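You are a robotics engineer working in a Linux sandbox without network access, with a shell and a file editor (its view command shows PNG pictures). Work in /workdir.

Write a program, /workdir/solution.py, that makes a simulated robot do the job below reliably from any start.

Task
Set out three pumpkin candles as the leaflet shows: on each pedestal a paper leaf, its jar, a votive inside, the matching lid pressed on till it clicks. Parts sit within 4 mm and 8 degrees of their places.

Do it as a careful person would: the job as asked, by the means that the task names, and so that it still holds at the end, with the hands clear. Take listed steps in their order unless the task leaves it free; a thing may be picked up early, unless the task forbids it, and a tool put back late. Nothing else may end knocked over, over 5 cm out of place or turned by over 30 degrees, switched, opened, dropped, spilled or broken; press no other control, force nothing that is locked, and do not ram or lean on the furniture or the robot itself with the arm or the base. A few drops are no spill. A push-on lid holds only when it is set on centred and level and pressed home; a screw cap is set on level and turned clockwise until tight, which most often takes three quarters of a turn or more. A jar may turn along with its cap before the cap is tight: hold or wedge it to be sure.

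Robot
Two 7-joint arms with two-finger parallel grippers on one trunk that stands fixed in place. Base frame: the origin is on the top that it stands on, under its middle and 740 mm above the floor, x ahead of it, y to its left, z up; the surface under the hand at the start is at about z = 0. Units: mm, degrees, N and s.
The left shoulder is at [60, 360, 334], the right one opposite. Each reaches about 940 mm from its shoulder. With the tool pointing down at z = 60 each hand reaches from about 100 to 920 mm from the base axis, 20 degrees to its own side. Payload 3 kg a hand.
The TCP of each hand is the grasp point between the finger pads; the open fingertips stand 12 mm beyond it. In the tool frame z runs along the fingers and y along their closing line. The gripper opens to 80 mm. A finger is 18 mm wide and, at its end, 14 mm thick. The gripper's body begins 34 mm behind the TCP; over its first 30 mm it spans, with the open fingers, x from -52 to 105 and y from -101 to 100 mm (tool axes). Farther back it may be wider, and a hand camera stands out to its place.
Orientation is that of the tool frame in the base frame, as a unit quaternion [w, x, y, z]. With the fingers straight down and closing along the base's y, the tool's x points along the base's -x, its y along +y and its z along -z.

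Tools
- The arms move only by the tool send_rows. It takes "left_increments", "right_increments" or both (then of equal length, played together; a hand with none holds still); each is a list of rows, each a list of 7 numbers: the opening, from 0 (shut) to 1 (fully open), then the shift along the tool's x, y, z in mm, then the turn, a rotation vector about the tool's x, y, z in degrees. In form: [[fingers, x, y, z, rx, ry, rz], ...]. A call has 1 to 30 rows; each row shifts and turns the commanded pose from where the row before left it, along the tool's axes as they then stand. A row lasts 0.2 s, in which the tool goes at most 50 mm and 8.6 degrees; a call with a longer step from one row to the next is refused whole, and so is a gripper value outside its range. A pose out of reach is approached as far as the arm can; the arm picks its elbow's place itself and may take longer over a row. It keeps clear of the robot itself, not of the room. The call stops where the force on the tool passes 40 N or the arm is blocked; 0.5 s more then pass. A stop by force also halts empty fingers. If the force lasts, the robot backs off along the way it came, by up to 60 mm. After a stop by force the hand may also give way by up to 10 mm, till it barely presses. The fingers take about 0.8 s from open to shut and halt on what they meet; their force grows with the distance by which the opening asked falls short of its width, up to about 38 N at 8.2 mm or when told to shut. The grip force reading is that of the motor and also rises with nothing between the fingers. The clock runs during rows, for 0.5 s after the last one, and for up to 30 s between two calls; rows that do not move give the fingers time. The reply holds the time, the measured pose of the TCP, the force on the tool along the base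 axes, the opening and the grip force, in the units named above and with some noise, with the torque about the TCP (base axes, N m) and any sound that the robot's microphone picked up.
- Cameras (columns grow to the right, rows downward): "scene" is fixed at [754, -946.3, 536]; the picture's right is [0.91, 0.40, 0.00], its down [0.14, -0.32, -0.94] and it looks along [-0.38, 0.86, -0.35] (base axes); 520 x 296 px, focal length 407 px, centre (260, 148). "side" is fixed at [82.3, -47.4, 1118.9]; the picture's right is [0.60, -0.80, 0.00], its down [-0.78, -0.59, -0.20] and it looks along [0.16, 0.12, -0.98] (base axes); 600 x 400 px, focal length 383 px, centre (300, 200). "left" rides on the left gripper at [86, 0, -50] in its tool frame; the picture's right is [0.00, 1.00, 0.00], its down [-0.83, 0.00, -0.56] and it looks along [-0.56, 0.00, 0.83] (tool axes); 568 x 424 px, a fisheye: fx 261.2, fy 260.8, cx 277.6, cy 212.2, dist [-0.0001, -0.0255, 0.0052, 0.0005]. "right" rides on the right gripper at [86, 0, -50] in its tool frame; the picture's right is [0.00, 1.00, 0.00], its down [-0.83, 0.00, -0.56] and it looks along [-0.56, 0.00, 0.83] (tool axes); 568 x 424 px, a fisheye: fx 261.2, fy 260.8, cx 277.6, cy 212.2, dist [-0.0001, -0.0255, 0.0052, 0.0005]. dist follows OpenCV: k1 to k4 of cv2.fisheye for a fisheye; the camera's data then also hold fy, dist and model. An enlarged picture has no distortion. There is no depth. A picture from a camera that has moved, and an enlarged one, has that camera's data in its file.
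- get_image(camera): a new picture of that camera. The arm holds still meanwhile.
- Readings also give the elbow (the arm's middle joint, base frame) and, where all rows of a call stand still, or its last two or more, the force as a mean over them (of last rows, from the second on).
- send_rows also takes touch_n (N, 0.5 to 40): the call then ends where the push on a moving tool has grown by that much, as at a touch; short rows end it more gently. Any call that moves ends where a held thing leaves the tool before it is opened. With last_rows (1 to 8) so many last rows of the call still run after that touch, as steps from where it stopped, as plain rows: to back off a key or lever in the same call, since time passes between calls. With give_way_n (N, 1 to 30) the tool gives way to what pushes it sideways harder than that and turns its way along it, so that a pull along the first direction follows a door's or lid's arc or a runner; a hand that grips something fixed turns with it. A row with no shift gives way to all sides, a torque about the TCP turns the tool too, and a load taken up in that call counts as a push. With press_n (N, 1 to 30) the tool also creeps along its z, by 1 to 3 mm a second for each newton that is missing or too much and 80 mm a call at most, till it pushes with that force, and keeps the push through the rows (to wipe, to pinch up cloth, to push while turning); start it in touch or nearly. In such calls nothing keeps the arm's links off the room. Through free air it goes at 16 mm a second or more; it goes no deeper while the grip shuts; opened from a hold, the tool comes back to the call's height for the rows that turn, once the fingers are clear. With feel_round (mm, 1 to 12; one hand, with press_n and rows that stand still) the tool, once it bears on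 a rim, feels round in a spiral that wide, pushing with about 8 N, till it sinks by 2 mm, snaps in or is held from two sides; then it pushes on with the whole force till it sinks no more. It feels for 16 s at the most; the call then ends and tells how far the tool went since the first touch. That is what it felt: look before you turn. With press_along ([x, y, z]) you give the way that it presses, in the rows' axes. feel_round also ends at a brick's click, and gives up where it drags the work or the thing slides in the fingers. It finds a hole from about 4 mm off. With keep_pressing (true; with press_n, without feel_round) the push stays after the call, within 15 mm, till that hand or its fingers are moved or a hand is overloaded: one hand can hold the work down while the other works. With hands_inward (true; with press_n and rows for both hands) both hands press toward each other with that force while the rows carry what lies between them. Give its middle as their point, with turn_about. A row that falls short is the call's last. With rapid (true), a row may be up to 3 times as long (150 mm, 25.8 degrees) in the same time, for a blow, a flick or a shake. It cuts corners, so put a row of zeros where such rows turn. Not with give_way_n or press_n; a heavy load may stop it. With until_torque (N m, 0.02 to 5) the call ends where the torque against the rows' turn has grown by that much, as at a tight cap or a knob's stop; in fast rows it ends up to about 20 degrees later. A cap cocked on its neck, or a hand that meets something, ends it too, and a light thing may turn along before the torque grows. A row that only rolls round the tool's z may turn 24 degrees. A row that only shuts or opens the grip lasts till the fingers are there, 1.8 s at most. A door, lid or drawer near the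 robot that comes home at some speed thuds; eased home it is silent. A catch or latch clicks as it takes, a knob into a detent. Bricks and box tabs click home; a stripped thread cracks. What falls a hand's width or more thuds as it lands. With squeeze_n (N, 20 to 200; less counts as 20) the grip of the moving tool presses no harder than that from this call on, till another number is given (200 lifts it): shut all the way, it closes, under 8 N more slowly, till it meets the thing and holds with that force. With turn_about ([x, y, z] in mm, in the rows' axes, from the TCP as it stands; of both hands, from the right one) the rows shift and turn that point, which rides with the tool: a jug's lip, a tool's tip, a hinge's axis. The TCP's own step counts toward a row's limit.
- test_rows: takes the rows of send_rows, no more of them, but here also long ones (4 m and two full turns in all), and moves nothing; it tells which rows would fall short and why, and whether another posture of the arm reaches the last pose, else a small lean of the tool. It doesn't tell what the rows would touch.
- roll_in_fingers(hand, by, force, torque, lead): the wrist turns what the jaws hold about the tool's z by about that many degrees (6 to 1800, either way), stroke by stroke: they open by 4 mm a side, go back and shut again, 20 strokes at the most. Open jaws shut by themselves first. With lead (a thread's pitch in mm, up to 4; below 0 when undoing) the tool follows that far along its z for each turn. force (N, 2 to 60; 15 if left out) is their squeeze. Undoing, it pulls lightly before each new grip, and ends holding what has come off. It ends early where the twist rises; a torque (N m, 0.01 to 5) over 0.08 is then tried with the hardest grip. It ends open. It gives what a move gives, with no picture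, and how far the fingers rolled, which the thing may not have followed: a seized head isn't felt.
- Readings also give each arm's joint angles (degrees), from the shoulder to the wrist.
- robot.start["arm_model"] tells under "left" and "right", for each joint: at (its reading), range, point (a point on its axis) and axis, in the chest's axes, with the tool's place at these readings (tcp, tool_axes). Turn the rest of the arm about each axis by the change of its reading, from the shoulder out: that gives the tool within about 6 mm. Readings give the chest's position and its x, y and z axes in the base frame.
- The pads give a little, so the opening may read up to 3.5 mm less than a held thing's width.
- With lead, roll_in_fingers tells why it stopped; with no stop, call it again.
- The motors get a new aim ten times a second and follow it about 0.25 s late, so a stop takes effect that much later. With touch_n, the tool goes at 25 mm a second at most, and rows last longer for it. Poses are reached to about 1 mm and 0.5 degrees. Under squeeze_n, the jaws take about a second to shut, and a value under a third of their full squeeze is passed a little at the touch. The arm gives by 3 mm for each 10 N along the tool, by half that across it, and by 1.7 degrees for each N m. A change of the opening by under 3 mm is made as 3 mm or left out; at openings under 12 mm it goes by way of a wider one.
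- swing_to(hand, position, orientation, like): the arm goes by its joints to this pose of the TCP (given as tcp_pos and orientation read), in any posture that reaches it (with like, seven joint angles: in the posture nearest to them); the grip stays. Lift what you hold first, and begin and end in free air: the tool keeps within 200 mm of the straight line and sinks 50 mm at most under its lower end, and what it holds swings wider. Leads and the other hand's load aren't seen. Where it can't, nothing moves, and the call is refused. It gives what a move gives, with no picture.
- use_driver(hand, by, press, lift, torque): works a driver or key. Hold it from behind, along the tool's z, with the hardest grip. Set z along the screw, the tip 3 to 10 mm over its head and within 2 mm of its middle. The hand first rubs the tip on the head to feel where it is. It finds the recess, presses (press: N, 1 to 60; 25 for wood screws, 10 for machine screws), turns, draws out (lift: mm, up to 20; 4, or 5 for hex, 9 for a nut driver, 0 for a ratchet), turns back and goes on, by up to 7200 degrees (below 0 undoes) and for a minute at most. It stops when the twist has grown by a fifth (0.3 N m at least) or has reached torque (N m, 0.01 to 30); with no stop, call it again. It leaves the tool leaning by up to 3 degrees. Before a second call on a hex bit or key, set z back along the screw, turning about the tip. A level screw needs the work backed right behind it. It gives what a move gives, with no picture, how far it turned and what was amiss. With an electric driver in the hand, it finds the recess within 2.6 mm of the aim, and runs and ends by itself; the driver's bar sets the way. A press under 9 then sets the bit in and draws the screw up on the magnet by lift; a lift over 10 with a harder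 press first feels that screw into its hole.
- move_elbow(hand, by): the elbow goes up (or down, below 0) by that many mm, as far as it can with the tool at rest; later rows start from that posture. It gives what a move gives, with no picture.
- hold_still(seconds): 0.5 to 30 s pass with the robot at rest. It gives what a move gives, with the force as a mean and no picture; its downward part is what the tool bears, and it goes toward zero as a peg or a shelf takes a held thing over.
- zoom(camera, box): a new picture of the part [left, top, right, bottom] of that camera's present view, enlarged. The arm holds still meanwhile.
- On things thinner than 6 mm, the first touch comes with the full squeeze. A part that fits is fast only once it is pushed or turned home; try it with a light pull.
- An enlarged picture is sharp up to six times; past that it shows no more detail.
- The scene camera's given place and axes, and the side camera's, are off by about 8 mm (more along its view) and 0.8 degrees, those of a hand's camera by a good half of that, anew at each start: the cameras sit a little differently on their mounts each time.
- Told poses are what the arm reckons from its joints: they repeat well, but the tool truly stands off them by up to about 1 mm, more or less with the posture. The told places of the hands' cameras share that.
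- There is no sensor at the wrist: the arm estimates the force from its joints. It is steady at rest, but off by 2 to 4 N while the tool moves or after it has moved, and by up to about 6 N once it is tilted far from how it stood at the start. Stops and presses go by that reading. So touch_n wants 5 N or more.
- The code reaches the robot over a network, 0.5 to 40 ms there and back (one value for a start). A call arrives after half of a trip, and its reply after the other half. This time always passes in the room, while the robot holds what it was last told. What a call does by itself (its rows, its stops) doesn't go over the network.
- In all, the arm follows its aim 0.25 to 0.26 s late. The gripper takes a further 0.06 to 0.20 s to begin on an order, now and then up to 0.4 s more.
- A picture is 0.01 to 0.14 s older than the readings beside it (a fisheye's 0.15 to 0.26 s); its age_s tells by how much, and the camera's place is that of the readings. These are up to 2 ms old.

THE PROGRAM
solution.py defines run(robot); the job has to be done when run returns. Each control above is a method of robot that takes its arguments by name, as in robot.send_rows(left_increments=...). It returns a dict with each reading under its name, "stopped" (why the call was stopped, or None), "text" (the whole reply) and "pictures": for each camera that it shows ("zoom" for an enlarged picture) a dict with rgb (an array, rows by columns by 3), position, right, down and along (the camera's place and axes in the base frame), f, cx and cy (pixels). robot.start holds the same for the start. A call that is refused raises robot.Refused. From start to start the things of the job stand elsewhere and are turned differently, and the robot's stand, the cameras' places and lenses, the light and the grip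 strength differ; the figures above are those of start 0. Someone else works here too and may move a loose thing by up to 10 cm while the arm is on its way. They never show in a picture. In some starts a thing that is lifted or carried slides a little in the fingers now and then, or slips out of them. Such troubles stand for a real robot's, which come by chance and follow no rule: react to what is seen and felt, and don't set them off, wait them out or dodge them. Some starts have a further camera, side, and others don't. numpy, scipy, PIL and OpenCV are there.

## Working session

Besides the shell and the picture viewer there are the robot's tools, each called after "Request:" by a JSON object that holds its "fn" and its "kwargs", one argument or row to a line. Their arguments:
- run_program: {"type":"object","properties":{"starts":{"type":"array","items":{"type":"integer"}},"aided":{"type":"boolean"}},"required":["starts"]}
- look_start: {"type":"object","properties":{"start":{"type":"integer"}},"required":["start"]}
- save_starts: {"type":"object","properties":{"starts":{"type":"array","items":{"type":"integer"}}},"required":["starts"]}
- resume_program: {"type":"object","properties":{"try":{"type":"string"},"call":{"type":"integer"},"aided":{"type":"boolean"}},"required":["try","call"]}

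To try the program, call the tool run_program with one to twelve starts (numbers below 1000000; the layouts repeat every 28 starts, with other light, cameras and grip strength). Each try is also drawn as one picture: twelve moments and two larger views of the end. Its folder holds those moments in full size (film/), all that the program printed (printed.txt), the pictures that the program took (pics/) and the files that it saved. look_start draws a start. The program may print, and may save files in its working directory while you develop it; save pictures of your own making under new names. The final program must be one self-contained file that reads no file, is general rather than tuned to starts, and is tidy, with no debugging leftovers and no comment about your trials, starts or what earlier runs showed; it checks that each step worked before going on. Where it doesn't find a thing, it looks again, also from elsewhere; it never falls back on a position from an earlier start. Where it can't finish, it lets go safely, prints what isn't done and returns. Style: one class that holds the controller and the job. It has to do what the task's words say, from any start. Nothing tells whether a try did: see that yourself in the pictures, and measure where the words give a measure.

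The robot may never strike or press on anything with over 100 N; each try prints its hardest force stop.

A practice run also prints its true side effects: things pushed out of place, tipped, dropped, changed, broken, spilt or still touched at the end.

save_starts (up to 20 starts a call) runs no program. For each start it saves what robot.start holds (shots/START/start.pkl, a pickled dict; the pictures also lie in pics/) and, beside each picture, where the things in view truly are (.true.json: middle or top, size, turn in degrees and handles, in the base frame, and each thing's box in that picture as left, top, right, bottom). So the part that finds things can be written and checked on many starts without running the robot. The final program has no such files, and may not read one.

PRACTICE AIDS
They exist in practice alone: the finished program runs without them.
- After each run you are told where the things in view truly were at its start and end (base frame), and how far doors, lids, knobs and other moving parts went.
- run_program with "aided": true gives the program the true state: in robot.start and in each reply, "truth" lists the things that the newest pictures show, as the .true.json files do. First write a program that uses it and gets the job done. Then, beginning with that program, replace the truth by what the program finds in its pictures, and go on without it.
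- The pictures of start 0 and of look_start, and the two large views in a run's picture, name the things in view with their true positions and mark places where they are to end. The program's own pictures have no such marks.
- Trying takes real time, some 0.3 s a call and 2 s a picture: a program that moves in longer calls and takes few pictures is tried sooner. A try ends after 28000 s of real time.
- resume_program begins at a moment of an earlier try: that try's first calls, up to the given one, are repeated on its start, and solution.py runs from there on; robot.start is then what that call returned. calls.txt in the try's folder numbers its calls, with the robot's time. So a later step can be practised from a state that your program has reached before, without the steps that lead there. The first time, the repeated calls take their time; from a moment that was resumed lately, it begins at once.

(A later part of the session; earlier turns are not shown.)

View /workdir/v/a.png

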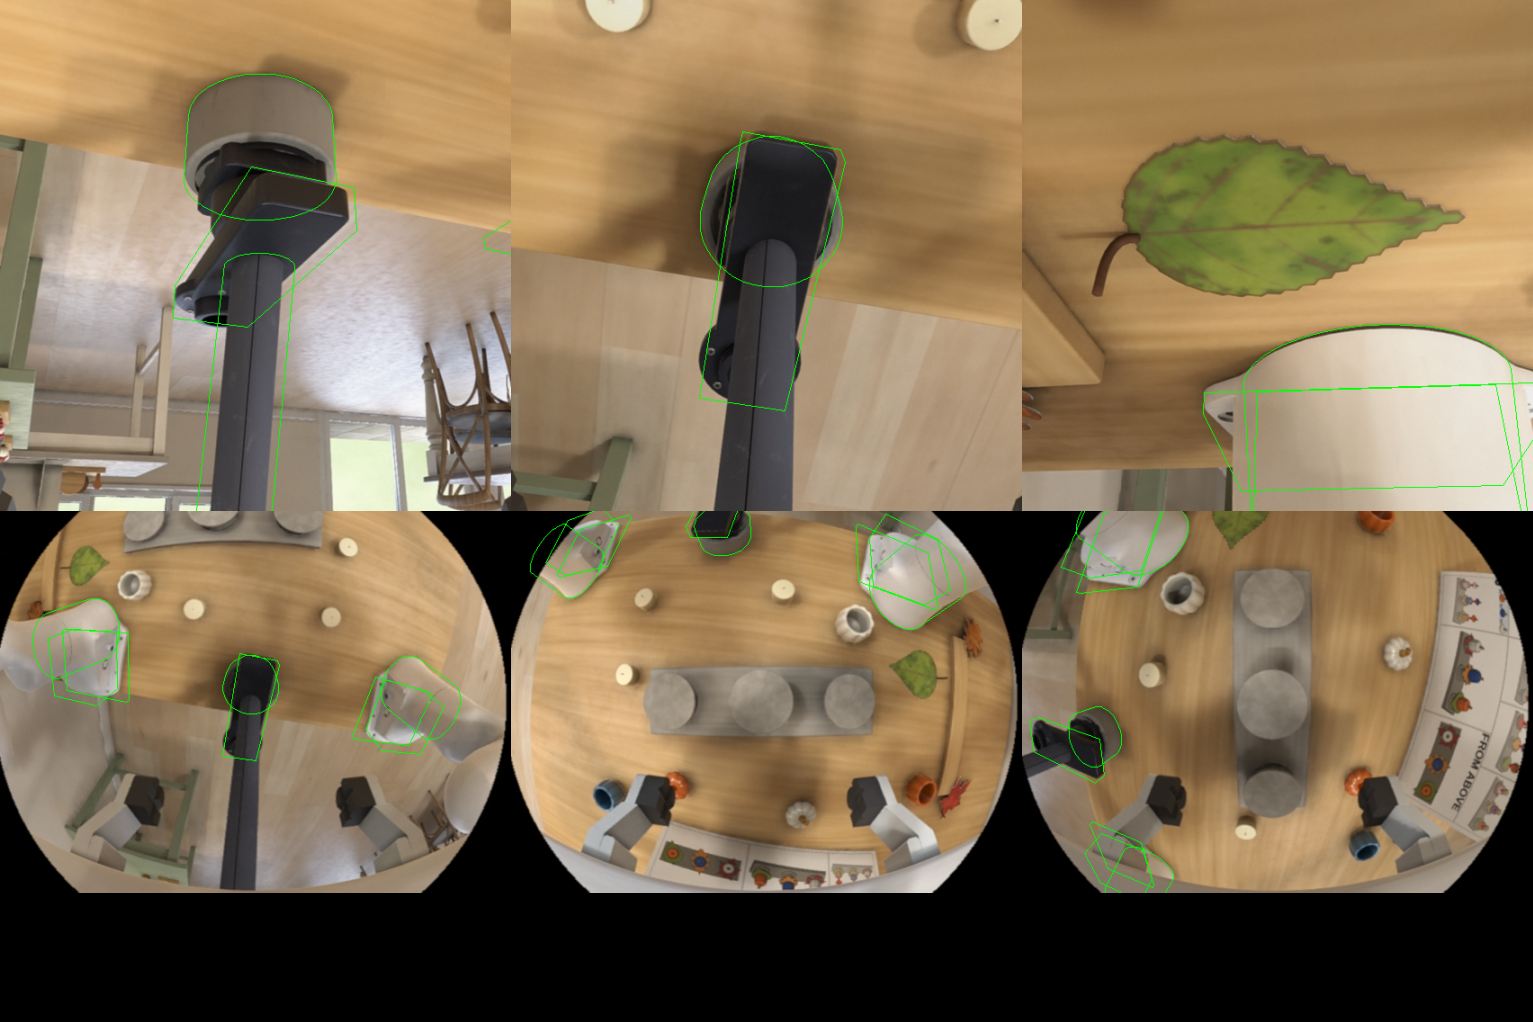

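View /workdir/v/b.png

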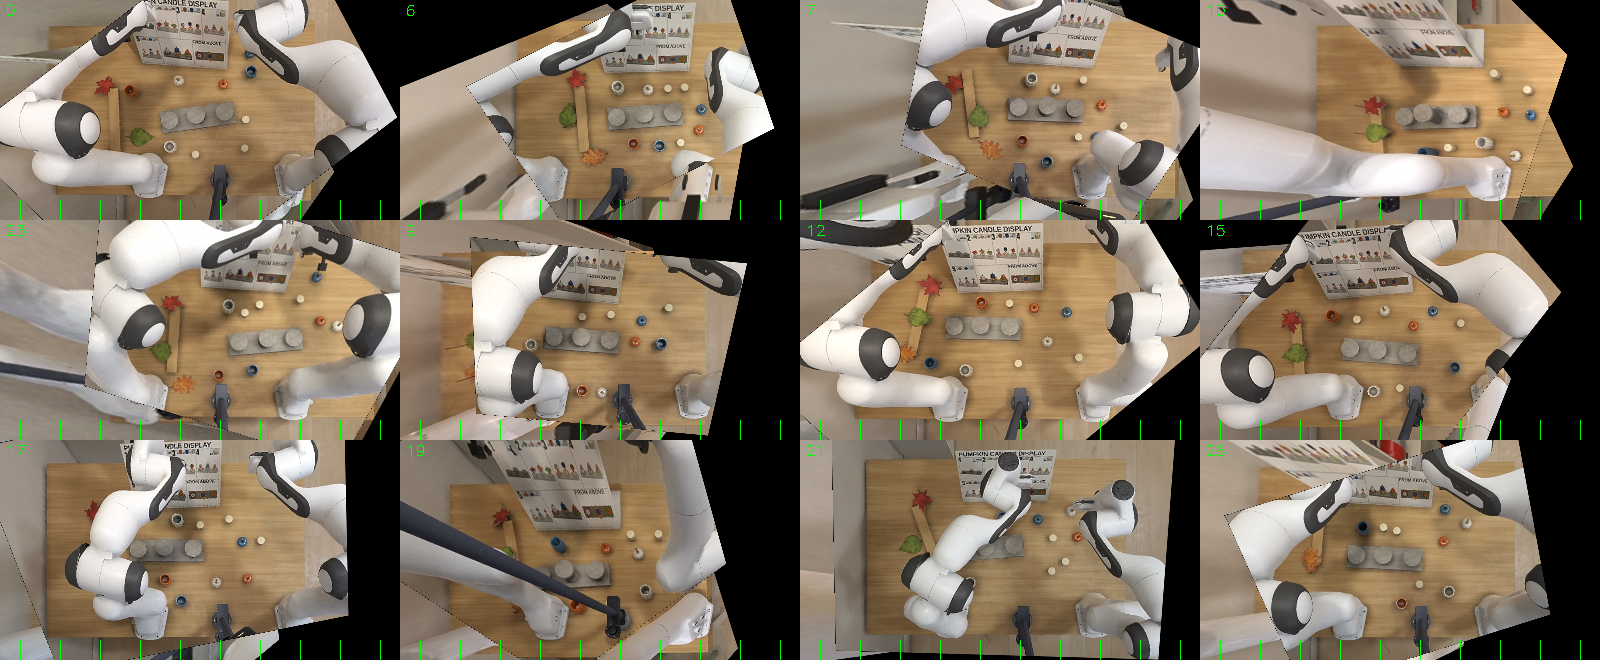

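```bash
cd /workdir && ls && cat base.py && cat kin.py && cat vis.py && cat shapes0.py
```

```text
__pycache__
base.py
cal0.npy
cal20.npy
kin.py
leaves.pkl
m_env.py
m_goal.py
m_goal2.py
m_leaf.py
m_leaf2.py
m_parts.py
m_riser.py
mont.py
pics
pk.py
runs
shapes0.py
shots
solution.py
start0
tr.py
v
vis.py
import numpy as np, cv2, pickle, time
from scipy.spatial.transform import Rotation as Rot
DOWN=np.diag([-1.,1,-1])
def Rz(a): return Rot.from_euler('z',a,degrees=True).as_matrix()
def Ry(a): return Rot.from_euler('y',a,degrees=True).as_matrix()
def Rx(a): return Rot.from_euler('x',a,degrees=True).as_matrix()
def q2R(q): return Rot.from_quat([q[1],q[2],q[3],q[0]]).as_matrix()
def R2q(R):
    q=Rot.from_matrix(R).as_quat(); return [q[3],q[0],q[1],q[2]]
class B:
    def __init__(s,robot):
        s.r=robot; s.last=robot.start; s.g={'left':1.,'right':1.}; s.n=0
    def pose(s,h): return np.array(s.last[h+'_tcp_pos']),q2R(s.last[h+'_orientation'])
    def rows(s,h,p,R,g=None,step=40,dstep=7):
        p0,R0=s.pose(h); p=np.array(p,float)
        if g is not None: s.g[h]=g
        rv=Rot.from_matrix(R0.T@R).as_rotvec(degrees=True)
        n=max(1,int(np.ceil(max(np.linalg.norm(p-p0)/step,np.linalg.norm(rv)/dstep))))
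        out=[];Rc=R0
        for i in range(n):
            out.append([s.g[h],*(Rc.T@(p-p0)/n),*(rv/n)])
            Rc=Rc@Rot.from_rotvec(rv/n,degrees=True).as_matrix()
        return [[float(x) for x in r] for r in out]
    def send(s,h,rows,**k):
        for i in range(0,len(rows),30):
            s.last=s.r.send_rows(**{h+'_increments':rows[i:i+30]},**k)
            if s.last['stopped']: print('STOP',s.last['stopped']);break
        return s.last
    def go(s,h,p,R,g=None,step=40,dstep=7,**k):
        r=s.send(h,s.rows(h,p,R,g,step,dstep),**k)
        pp,RR=s.pose(h)
        print(h,'go',np.round(p,1),'err',np.round(pp-p,1),round(np.degrees(Rot.from_matrix(R.T@RR).magnitude()),2),'q',r[h+'_joint angles'],'F',r[h+'_contact_force'],'t',r['time_s'],list(r.get('pictures',{})))
        return r
    def grip(s,h,g,**k):
        s.g[h]=g
        r=s.send(h,[[g,0,0,0,0,0,0]],**k); print('grip',r[h+'_gripper_width'],r[h+'_grasp_force'],r[h+'_contact_force'],r['time_s']); return r
    def save(s,name,r):
        pickle.dump(r,open(f'{name}.pkl','wb'))
    def pic(s,cam,name):
        r=s.r.get_image(camera=cam); s.save(name,r); return r
    def zoom(s,cam,box,name):
        r=s.r.zoom(camera=cam,box=[float(b) for b in box]); s.save(name,r); return r
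def project(c,P):
    P=np.asarray(P,float)-c['position']
    x,y,z=P@c['right'],P@c['down'],P@c['along']
    if c.get('model')=='fisheye':
        r=np.hypot(x,y);t=np.arctan2(r,z);k=c['dist']
        td=t*(1+k[0]*t**2+k[1]*t**4+k[2]*t**6+k[3]*t**8)/np.maximum(r,1e-9)
        return np.stack([c['cx']+c['f']*x*td,c['cy']+c['fy']*y*td],-1)
    return np.stack([c['cx']+c['f']*x/z,c['cy']+c.get('fy',c['f'])*y/z],-1)
from kin import Arm
CAM=np.array([86.,0,-50])
def view(target,dist,az,el):
    """tool pose whose camera looks at target from az (deg, direction of gaze), el (deg below horizon)"""
    R=Rz(az)@Ry(el-55.9)@DOWN
    g=Rz(az)@np.array([np.cos(np.radians(el)),0,-np.sin(np.radians(el))])
    return np.array(target)-g*dist-R@CAM,R
def posture(b,h,p,R):
    a=Arm(b.r.start['arm_model'][h],np.array(b.r.start['chest position']))
    rng=np.random.default_rng(0)
    sg=-1 if h=='left' else 1
    az=np.arctan2(p[1]-a.pt[0][1],p[0]-60)*sg
    q0=np.radians([0,-10,0,130,0,60,0])+rng.normal(size=(40,7))*[.5,.3,.5,.3,.5,.3,1.5];q0[:,0]+=az
    q0=np.clip(q0,a.lo,a.hi)
    rest=np.radians([0,-10,0,130,0,60,-45]);rest[0]=az
    q,e=a.ik(np.array(p,float),R,q0,rest=rest)
    c=((q-rest)**2*[1,1,1,.2,1,.2,.05]).sum(1)+e*10
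    i=np.argmin(c); return np.degrees(q[i]),e[i]
def swing(b,h,p,R):
    q,e=posture(b,h,p,R)
    try:
        r=b.last=b.r.swing_to(hand=h,position=[float(x) for x in p],orientation=[float(x) for x in R2q(R)],like=[float(x) for x in q])
    except b.r.Refused as x:
        print('REFUSED',np.round(p),np.round(q),e,x); return None
    pp,RR=b.pose(h)
    print(h,'swing',np.round(p,1),'err',np.round(pp-p,1),round(np.degrees(Rot.from_matrix(R.T@RR).magnitude()),2),'like',np.round(q),round(e,1),'q',r[h+'_joint angles'],'t',r['time_s'],r['stopped'])
    return r
def zoomat(b,h,c,p,rad,name):
    u=project(c,p); w=max(47,rad/np.linalg.norm(np.array(p)-c['position'])*c['f'])
    try: return b.zoom(h,[u[0]-w,u[1]-w,u[0]+w,u[1]+w],name)
    except b.r.Refused as x: print('zoom refused',u,w,x)
import numpy as np
from scipy.spatial.transform import Rotation as Rot
class Arm:
    def __init__(s,m,chest):
        s.at=np.radians(m['at']); s.lo,s.hi=np.radians(m['range']).T
        s.pt=np.array(m['point'])+chest; s.ax=np.array(m['axis']); s.ax/=np.linalg.norm(s.ax,axis=1)[:,None]
        s.tcp=np.array(m['tcp'])+chest; s.R=Rot.from_matrix(np.array(m['tool_axes']).T).as_matrix()
    def fk(s,q):
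        q=np.atleast_2d(q);N=len(q)
        R=np.tile(np.eye(3),(N,1,1));t=np.zeros((N,3));P=[];A=[]
        for j in range(7):
            P.append(R@s.pt[j]+t);A.append(R@s.ax[j])
            Rj=Rot.from_rotvec((q[:,j]-s.at[j])[:,None]*s.ax[j]).as_matrix()
            t=t+np.einsum('nij,nj->ni',R,s.pt[j]-Rj@s.pt[j]);R=R@Rj
        return R@s.tcp+t,R@s.R,np.stack(P,1),np.stack(A,1)
    def ik(s,p,R,q,it=60,rest=None):
        q=np.atleast_2d(q).copy()
        for i in range(it):
            pp,RR,P,A=s.fk(q)
            e=np.concatenate([(p-pp)/300,Rot.from_matrix(R@RR.transpose(0,2,1)).as_rotvec()],1)
            J=np.concatenate([np.cross(A,pp[:,None]-P)/300,A],2).transpose(0,2,1)
            Ji=J.transpose(0,2,1)@np.linalg.inv(J@J.transpose(0,2,1)+1e-4*np.eye(6))
            d=np.einsum('nij,nj->ni',Ji,e)
            if rest is not None and i<it-15:
                z=(rest-q)*0.2; d+=z-np.einsum('nij,nj->ni',Ji@J,z)
            d/=np.maximum(1,np.abs(d).max(1)/0.4)[:,None]
            q=np.clip(q+d,s.lo+0.02,s.hi-0.02)
        return q,np.linalg.norm(e,axis=1)*300
import numpy as np, cv2
from scipy.spatial.transform import Rotation as Rot
from scipy.ndimage import map_coordinates, gaussian_filter1d
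def rv(v): return Rot.from_rotvec(v,degrees=True).as_matrix()
class View:
    def __init__(s,pic,mount=np.zeros(6)):
        s.pic=pic; s.rgb=pic['rgb']; s.h,s.w=s.rgb.shape[:2]
        s.f=np.array([pic['f'],pic.get('fy',pic['f'])]); s.c=np.array([pic['cx'],pic['cy']])
        s.dist=pic['dist'] if pic.get('model')=='fisheye' else None
        s.R0=Rot.from_matrix(np.stack([pic['right'],pic['down'],pic['along']],1)).as_matrix(); s.p0=np.array(pic['position'],float)
        s.set(mount)
        l=np.log(s.rgb.astype(np.float32)+12)
        s.feat=np.dstack([2*(l[...,0]-l[...,1]),2*(l[...,1]-l[...,2]),l.mean(2)])
    def set(s,m): s.p=s.p0+s.R0@m[:3]; s.R=s.R0@rv(m[3:])
    def project(s,P):
        c=(np.asarray(P,float)-s.p)@s.R
        if s.dist is None: return s.c-0.5+s.f*c[...,:2]/np.maximum(c[...,2:],1)
        r=np.linalg.norm(c[...,:2],axis=-1,keepdims=True);t=np.arctan2(r,c[...,2:]);k=s.dist
        return s.c-0.5+s.f*c[...,:2]*t*(1+k[0]*t**2+k[1]*t**4+k[2]*t**6+k[3]*t**8)/np.maximum(r,1e-9)
    def rays(s,uv):
        x=(np.asarray(uv,float)+0.5-s.c)/s.f
        if s.dist is None: d=np.concatenate([x,np.ones_like(x[...,:1])],-1)
        else:
            td=np.linalg.norm(x,axis=-1,keepdims=True);t=td.copy();k=s.dist
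            for _ in range(6): t=td/(1+k[0]*t**2+k[1]*t**4+k[2]*t**6+k[3]*t**8)
            d=np.concatenate([x*np.sin(t)/np.maximum(td,1e-9),np.cos(t)],-1)
        return (d/np.linalg.norm(d,axis=-1,keepdims=True))@s.R.T
    def onplane(s,uv,z):
        d=s.rays(uv); return s.p+d*((z-s.p[2])/d[...,2:])
def ring(r,z,x=0,y=0,n=72):
    a=np.arange(n)*2*np.pi/n; return np.stack([x+r*np.cos(a),y+r*np.sin(a),z+0*a],1)
def box(x0,x1,y0,y1,z0,z1): return np.array([[x,y,z] for x in(x0,x1) for y in(y0,y1) for z in(z0,z1)],float)
def outline(v,layers,gap=5):
    """layers: list of lists of (points, convex). returns index-based samples (ia, ib, t) into concatenated points"""
    cover=np.zeros((v.h,v.w),np.uint8); out=[]; off=0
    for layer in layers:
        m=np.zeros_like(cover); S=[]
        for pts,convex in layer:
            uv=v.project(pts)
            idx=cv2.convexHull(uv.astype(np.float32),returnPoints=False)[:,0] if convex else np.arange(len(uv))
            q=uv[idx]
            if np.sum(q[:,0]*np.roll(q[:,1],-1)-q[:,1]*np.roll(q[:,0],-1))<0: idx=idx[::-1];q=q[::-1]
            cv2.fillPoly(m,[np.round(np.clip(q,-1e4,1e4)*16).astype(np.int32)],1,shift=4)
            e=np.roll(q,-1,0)-q;L=np.linalg.norm(e,axis=1)+1e-9;cum=np.concatenate([[0],np.cumsum(L)])
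            sarc=np.arange(gap/2,cum[-1],gap);k=np.searchsorted(cum,sarc)-1;t=(sarc-cum[k])/L[k]
            n=np.stack([e[k,1],-e[k,0]],1)/L[k,None]
            S.append(np.column_stack([off+idx[k],off+np.roll(idx,-1)[k],t,q[k]+e[k]*t[:,None],n]));off+=len(pts)
        S=np.concatenate(S);o=np.round(S[:,3:5]+1.6*S[:,5:7]).astype(int)
        ok=(o[:,0]>3)&(o[:,0]<v.w-4)&(o[:,1]>3)&(o[:,1]<v.h-4);S=S[ok];o=o[ok]
        ok=(m[o[:,1],o[:,0]]==0)&(cv2.dilate(cover,np.ones((7,7),np.uint8))[o[:,1],o[:,0]]==0)
        out.append(S[ok]);cover|=m
    return np.concatenate(out)
def edges(v,uv,n,L):
    s=np.arange(-L-3,L+3.1,1.0);tg=n[:,::-1]*[1,-1]
    P=uv[:,None,None]+n[:,None,None]*s[None,:,None,None]+tg[:,None,None]*np.array([-1.5,0,1.5])[None,None,:,None]
    P=P.astype(np.float32).reshape(len(uv),-1,2)
    F=cv2.remap(v.feat,P[...,0],P[...,1],cv2.INTER_LINEAR,borderMode=cv2.BORDER_REPLICATE).reshape(len(uv),len(s),3,3).mean(2)
    G=np.linalg.norm(gaussian_filter1d(F,1.0,axis=1,order=1),axis=2)
    sc=np.sqrt(G)*np.exp(-0.5*(s/L)**2);sc[:,1:-1]*=(G[:,1:-1]>=G[:,:-2])&(G[:,1:-1]>=G[:,2:]);sc[:,:3]=0;sc[:,-3:]=0
    k=np.clip(sc.argmax(1),1,len(s)-2);i=np.arange(len(uv));a,b,c=G[i,k-1],G[i,k],G[i,k+1]
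    return s[k]+np.clip(0.5*(a-c)/np.minimum(a-2*b+c,-1e-9),-.5,.5),b*(sc.max(1)>0)
def fit(views,model,x,sigma,ranges=(20,12,8,5,3,3),prep=None,verbose=False):
    """model(x,i)->layers in world; prep(x) sets cameras"""
    x=np.array(x,float);x0=x.copy();sigma=np.array(sigma,float);free=np.nonzero(sigma)[0]
    flat=lambda layers:np.concatenate([p for l in layers for p,_ in l])
    for L in ranges:
        if prep:prep(x)
        obs=[]
        for i,v in enumerate(views):
            S=outline(v,model(x,i))
            if len(S)==0: continue
            d,g=edges(v,S[:,3:5],S[:,5:7],L)
            obs.append((i,S[:,0].astype(int),S[:,1].astype(int),S[:,2:3],S[:,3:5]+d[:,None]*S[:,5:7],S[:,5:7],np.clip(g/0.03,0,1)**2))
        def res(x):
            if prep:prep(x)
            r=[]
            for i,a,b,t,uv,n,w in obs:
                P=flat(model(x,i));pa,pb=views[i].project(P[a]),views[i].project(P[b]);r.append((((pa*(1-t)+pb*t)-uv)*n).sum(1))
            return np.concatenate(r)
        w0=np.concatenate([o[-1] for o in obs]);r=res(x)
        J=np.stack([(res(x+np.eye(len(x))[k]*0.01)-r)/0.01 for k in free],1);dx=np.zeros(len(free))
        for sc in (L/2,L/3,L/5,L/5):
            w=w0/(1+((r+J@dx)/sc)**2)**2
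            H=(J*w[:,None]).T@J+np.diag(sigma[free]**-2)
            dx=-np.linalg.solve(H,(J*w[:,None]).T@r+(x-x0)[free]/sigma[free]**2)
        x[free]+=dx;r=r+J@dx
        if verbose:print(L,np.round(x,2),'inl',np.round(np.sum(w0*(abs(r)<1.0))/len(r),2),'med',np.round(np.median(abs(r)),2))
    if prep:prep(x)
    return x,np.sum(w0*(abs(r)<1.0))/len(r)
def draw(v,layers):
    im=v.rgb[:,:,::-1].copy()
    for s in outline(v,layers,4): cv2.circle(im,(int(s[3]*16),int(s[4]*16)),12,(0,255,0),-1,shift=4)
    return im
def place(layers,R,p): return [[(pts@R.T+p,c) for pts,c in l] for l in layers]
import numpy as np
HALF={
'maple':[61.3,0,35.4,11.1,34.7,19.4,6.4,12.6,16.7,27.9,11.6,34.2,16.8,54.2,-7.3,40.4,-16.4,43,-27.5,23.6,-34.9,31.1,-56.5,37.4,-48,19.1,-49.5,0],
'oak':[68.3,0,67.6,4.4,64,9.6,60.6,11,51,12.3,46.3,15.9,46.4,18.8,51.2,27.5,50.9,30.8,46,34.2,41.6,34.2,38,32.3,31.1,25.6,27.1,25.3,22.4,29.3,22.1,32.2,24,43,22.5,46.6,19.8,47.9,14.5,47.9,9.5,45.8,6.3,41.1,3.5,32.8,0,28.9,-5.9,28.2,-7.8,30.5,-9.3,41.3,-11.6,42.9,-14.6,43,-20,40.8,-23.2,37.9,-27,25.3,-29.3,20.9,-32.6,18.4,-34.4,19.3,-36.7,24.2,-41.5,27,-46.4,24.8,-49.3,20.7,-52,12.1,-58.7,4.2,-59.3,0],
'birch':[67,0,66,2,61,3.5,51.5,10.5,41,16.8,31.5,25.5,19,35.2,4.6,43.6,-3,45.6,-11.5,47.5,-21,46.6,-28.4,44.9,-35.3,41.6,-42.4,35.5,-49.3,25.6,-53,17.5,-54.6,10,-54.3,0]}
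def blade(n):
    h=np.array(HALF[n],float).reshape(-1,2);return np.vstack([h,h[-2:0:-1]*[1,-1]])
```

```bash
cd /workdir && cat solution.py && cat tr.py pk.py mont.py && cat m_parts.py | head -120 && ls runs shots shots/0 shots/0/pics
```

```text
import sys; sys.path.insert(0,'/workdir')
from base import *
def run(robot):
    b=B(robot);h='left'
    T={t['name']:t for t in robot.start['truth']}
    def tr(n):
        r=robot.get_image(camera='side');print('   TRUTH',[(t['centre'],t['yaw'],t['tilt'],t['foot_top_z']) for t in r['truth'] if t['name']==n])
    def go(p,R,g=None,**k):
        r=b.send(h,b.rows(h,p,R,g,**{a:k.pop(a) for a in list(k) if a=='step'}),**k);show(r,p)
    def show(r,p=None):
        extra={k:v for k,v in r.items() if not k.startswith(('left_','right_','chest','left j')) and k not in('text','truth','pictures','time_s') and v is not None}
        print(p if p is None else np.round(p,1),r['left_tcp_pos'],'F',r['left_contact_force'],'w',r['left_gripper_width'],r['left_grasp_force'],r['time_s'],extra)
    def grip(g,**k): b.g[h]=g;show(b.send(h,[[g,0,0,0,0,0,0]],**k))
    def look(n):
        b.last=robot.hold_still(seconds=.5);b.zoom(h,[157,165,397,405],n)
    up=np.array([0,0,1.])
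    Rr=Rz(-87);c=np.array([353,203,0.]);ped=c+Rr@[135,0,56]
    # leaf
    Rl=Rz(-90);p=np.array([410,527,16])+Rl@[-62,0,20];R=Rl@Rz(180)@DOWN
    go([450,300,330],DOWN);swing(b,h,p+up*150,R);go(p+up*80,R,.4);look('leaf_a');go(p,R,step=20);look('leaf_b');grip(0,squeeze_n=20);look('leaf_c');go(p+up*120,R,step=20);look('leaf_d');tr('green birch paper leaf')
    Rl=Rr@Rz(-70);p=ped+Rl@[-62+3.7,0,20];R=Rl@Rz(180)@DOWN
    swing(b,h,p+up*80,R);look('leaf_e');go(p+up*6,R,step=20);go(p-up*4,R,step=2,touch_n=5);look('leaf_f');grip(.3);go(p+up*80,R,step=20);look('leaf_g');tr('green birch paper leaf');print('goal',ped+Rl@[3.7,0,0])
    # jar
    R=Rz(45-36)@DOWN;p=np.array([485,211,32.])
    go(p+up*150,R,1);go(p+up*80,R);look('jar_a');go(p,R,step=20);grip(0,squeeze_n=20);go(p+up*140,R,step=20);look('jar_b')
    R=Rz(-87+108)@DOWN;p=ped+up*33
    go(p+up*80,R);look('jar_c');go(p+up*6,R,step=20);go(p-up*4,R,step=2,touch_n=6);grip(1);go(p+up*80,R,step=20);look('jar_d');tr('blue pumpkin jar')
    # votive
    R=DOWN;p=np.array([479,9,33.])
    go(p+up*150,R,.7);go(p+up*80,R);look('vot_a');go(p,R,step=20);grip(0,squeeze_n=20);go(p+up*180,R,step=20);look('vot_b')
    p=ped+up*(1+48+13.5)
    go(p+up*95,R);look('vot_c');go(p+up*25,R,step=20);go(p,R,step=4,touch_n=6);look('vot_d');grip(.6);go(p+up*80,R,step=20);look('vot_e');tr('votive candle')
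    # lid
    Rl=Rz(14);R=Rl@DOWN;p=np.array([324,-60,36.])
    go(p+up*150,R,.5);go(p+up*80,R);look('lid_a');go(p,R,step=20);grip(0,squeeze_n=200);go(p+up*180,R,step=20);look('lid_b')
    R=Rr@DOWN;p=ped+up*(1+48-6.5+36)
    go(p+up*80,R);look('lid_c');go(p+up*10,R,step=20);go(p-up*5,R,step=2,touch_n=6);look('lid_d');tr('blue jar lid')
    for k in range(8):
        show(b.send(h,[[0,0,0,1.5,0,0,0],[0]*7]))
        if b.last['stopped'] or b.last['left_contact_force'][2]>30:break
    look('lid_e');grip(.5);go(p+up*80,R,step=20);look('lid_f');tr('blue jar lid');tr('blue pumpkin jar')
import json,glob,pickle,sys
def truth(s):
    out=[]
    for f in sorted(glob.glob(f'shots/{s}/pics/*.true.json')):
        for t in json.load(open(f))['things']:
            if not any(o['name']==t['name'] and o['centre']==t['centre'] for o in out): out.append(t)
    return sorted(out,key=lambda t:t['name'].split()[::-1])
if __name__=='__main__':
  for s in map(int,sys.argv[1:]):
    d=pickle.load(open(f'shots/{s}/start.pkl','rb'))
    print('==',s,list(d['pictures']),d['left_tcp_pos'],d['right_tcp_pos'],d['chest position'])
    print('; '.join(f"{t['name'].split()[0][:3]}{t['name'].split()[-1][:4]} {[int(c) for c in t['centre']]} y{int(t['yaw'])}"+(f" T{t['tilt']}" if t['tilt'] else '')+(f" {t['size']}" if 'riser' in t['name'] and t['size']!=[370,110,75] else '') for t in truth(s)))
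import pickle,cv2,numpy as np
from mont import mont
def L(run,n):
    import glob
    d=glob.glob(f'/workdir/runs/{run:03d}_*')[0]
    r=pickle.load(open(f'{d}/{n}.pkl','rb')); return list(r['pictures'].values())[0]
def bgr(c): return c['rgb'][:,:,::-1].copy()
import sys,cv2,numpy as np
def mont(files,out,cols,scale=1.0):
    ims=[cv2.imread(f) if isinstance(f,str) else f for f in files]
    ims=[i for i in ims if i is not None]
    ims=[cv2.resize(i,None,fx=scale,fy=scale,interpolation=cv2.INTER_CUBIC if scale>1 else cv2.INTER_AREA) for i in ims]
    H=max(i.shape[0] for i in ims);W=max(i.shape[1] for i in ims)
    rows=(len(ims)+cols-1)//cols
    M=np.zeros((rows*H,cols*W,3),np.uint8)
    for k,i in enumerate(ims):
        r,c=divmod(k,cols);M[r*H:r*H+i.shape[0],c*W:c*W+i.shape[1]]=i
    cv2.imwrite(out,M)
if __name__=='__main__':
    mont(sys.argv[4:],sys.argv[1],int(sys.argv[2]),float(sys.argv[3]))
from vis import *
from pk import *
np.set_printoptions(suppress=True,linewidth=200)
cal=np.load('cal0.npy')
def lobes(rz,dent):
    a=np.radians(np.linspace(-18,18,9));k=1-dent*(1-np.cos(5*a))
    out=[]
    for j in range(10):
        b=a+j*np.pi/5
        out.append((np.vstack([np.stack([r*k*np.cos(b),r*k*np.sin(b),z+0*b],1) for r,z in rz]+[[0,0,rz[0][1]],[0,0,rz[-1][1]]]),True))
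    return out
ZJ=[0.3,3,8,16,26,36,43]
def jar(x,i=0):
    d=x[-10:].reshape(5,2)[i]
    L=[[(ring(x[4],x[5]),True)],lobes(list(zip(x[7:14],ZJ))+[(x[14],x[15])],x[3])]
    return place(L,rv([0,0,x[2]]),[x[0]+d[0],x[1]+d[1],x[6]])
V=[View(L(6,f'jar{k}'),cal) for k in range(5)]
x=[431,440,61,0.1,20.5,48,0,22,24.5,27,29,29.5,28.5,27.5,26.5,47]+[0]*10
x,q=fit(V,jar,x,[3,3,20]+[0]*13+[.5]*10,(30,20,12))
x,q=fit(V,jar,x,[3,3,20,.05,2,2,1]+[2]*9+[.5]*10,(12,8,8,5,5,3,3));print('jar',x.round(2),q)
ims=[draw(V[i],jar(x,i)) for i in (0,1,3)]
ZL=[6,8,12,16,19.5,22]
def lid(x,i=0):
    d=x[-10:].reshape(5,2)[i]
    sx,sr=x[12:16],x[16:20];sz=[22,32,41,47.5]
    tl=[0,8,22,35]
    rs=[ring(sr[k],0,n=12)@rv([0,tl[k],0]).T+[sx[k],0,sz[k]] for k in range(4)]
    L=[[(np.vstack(rs[k:k+2]),True) for k in range(3)],lobes(list(zip(x[5:11],[x[11]]+ZL[1:])),x[3])+[(np.vstack([ring(x[20],0),ring(20.5,6)]),True)]]
    return place(L,rv([0,0,x[2]]),[x[0]+d[0],x[1]+d[1],x[4]])
V=[View(L(6,f'lid{k}'),cal) for k in (1,2,4)]
x=[473,-10,5,0.1,0,26,26.5,25.5,23,19,12,6,0,.5,2.5,5.5,6.5,5.3,4.8,4.5,19]+[0]*10
x,q=fit(V,lid,x,[3,3,5]+[0]*18+[.5]*10,(30,20,12))
x,q=fit(V,lid,x,[3,3,5,.05,.7]+[2]*16+[.5]*10,(12,8,8,5,5,3,3));print('lid',x.round(2),q)
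ims+=[draw(V[i],lid(x,i)) for i in (0,1,2)]
def vot(x,i=0): return place([[(np.vstack([ring(x[2],0),ring(x[2],x[3]-1.5),ring(x[2]-1,x[3])]),True)]],np.eye(3),[x[0],x[1],0])
V=[View(L(6,'vot1'),cal)]
x,q=fit(V,vot,[296,-121,18.5,30],[3,3,1,5],(30,20,12,8,5,3));print('vot',x.round(2),q)
ims.append(draw(V[0],vot(x)))
# gripper
G=[[box(-31,31,-101,100,-100,-34),box(-52,-28,-18,18,-96,-44),box(70,105,-16,16,-72,-34),box(-9,9,40,54,-8,12),box(-9,9,40,68,-34,-12),np.vstack([ring(45,-100),ring(45,-270)])]]
from base import Rz,DOWN
for k,a in ((0,0),(2,-90)):
    v=View(L(6,f'grip{k}'),cal);im=bgr(v.pic)
    for p in G[0]:
        uv=v.project(p@(Rz(a)@DOWN).T+[500,-200,330]);cv2.polylines(im,[cv2.convexHull(uv.astype(np.int32))],True,(0,255,0))
    ims.append(im)
mont(ims,'v/a.png',3,0.8)
runs:
003_start7
004_start0
005_start0
006_start0
007_start20
008_start25

shots:
0
1
10
11
12
13
14
15
16
17
18
19
2
20
21
22
23
24
25
26
27
28
29
3
32
4
5
6
7
8
9

shots/0:
pics
start.pkl

shots/0/pics:
000_left.json
000_left.png
000_left.true.json
000_right.json
000_right.png
000_right.true.json
000_scene.json
000_scene.png
000_scene.true.json
000_side.json
000_side.png
000_side.true.json
```

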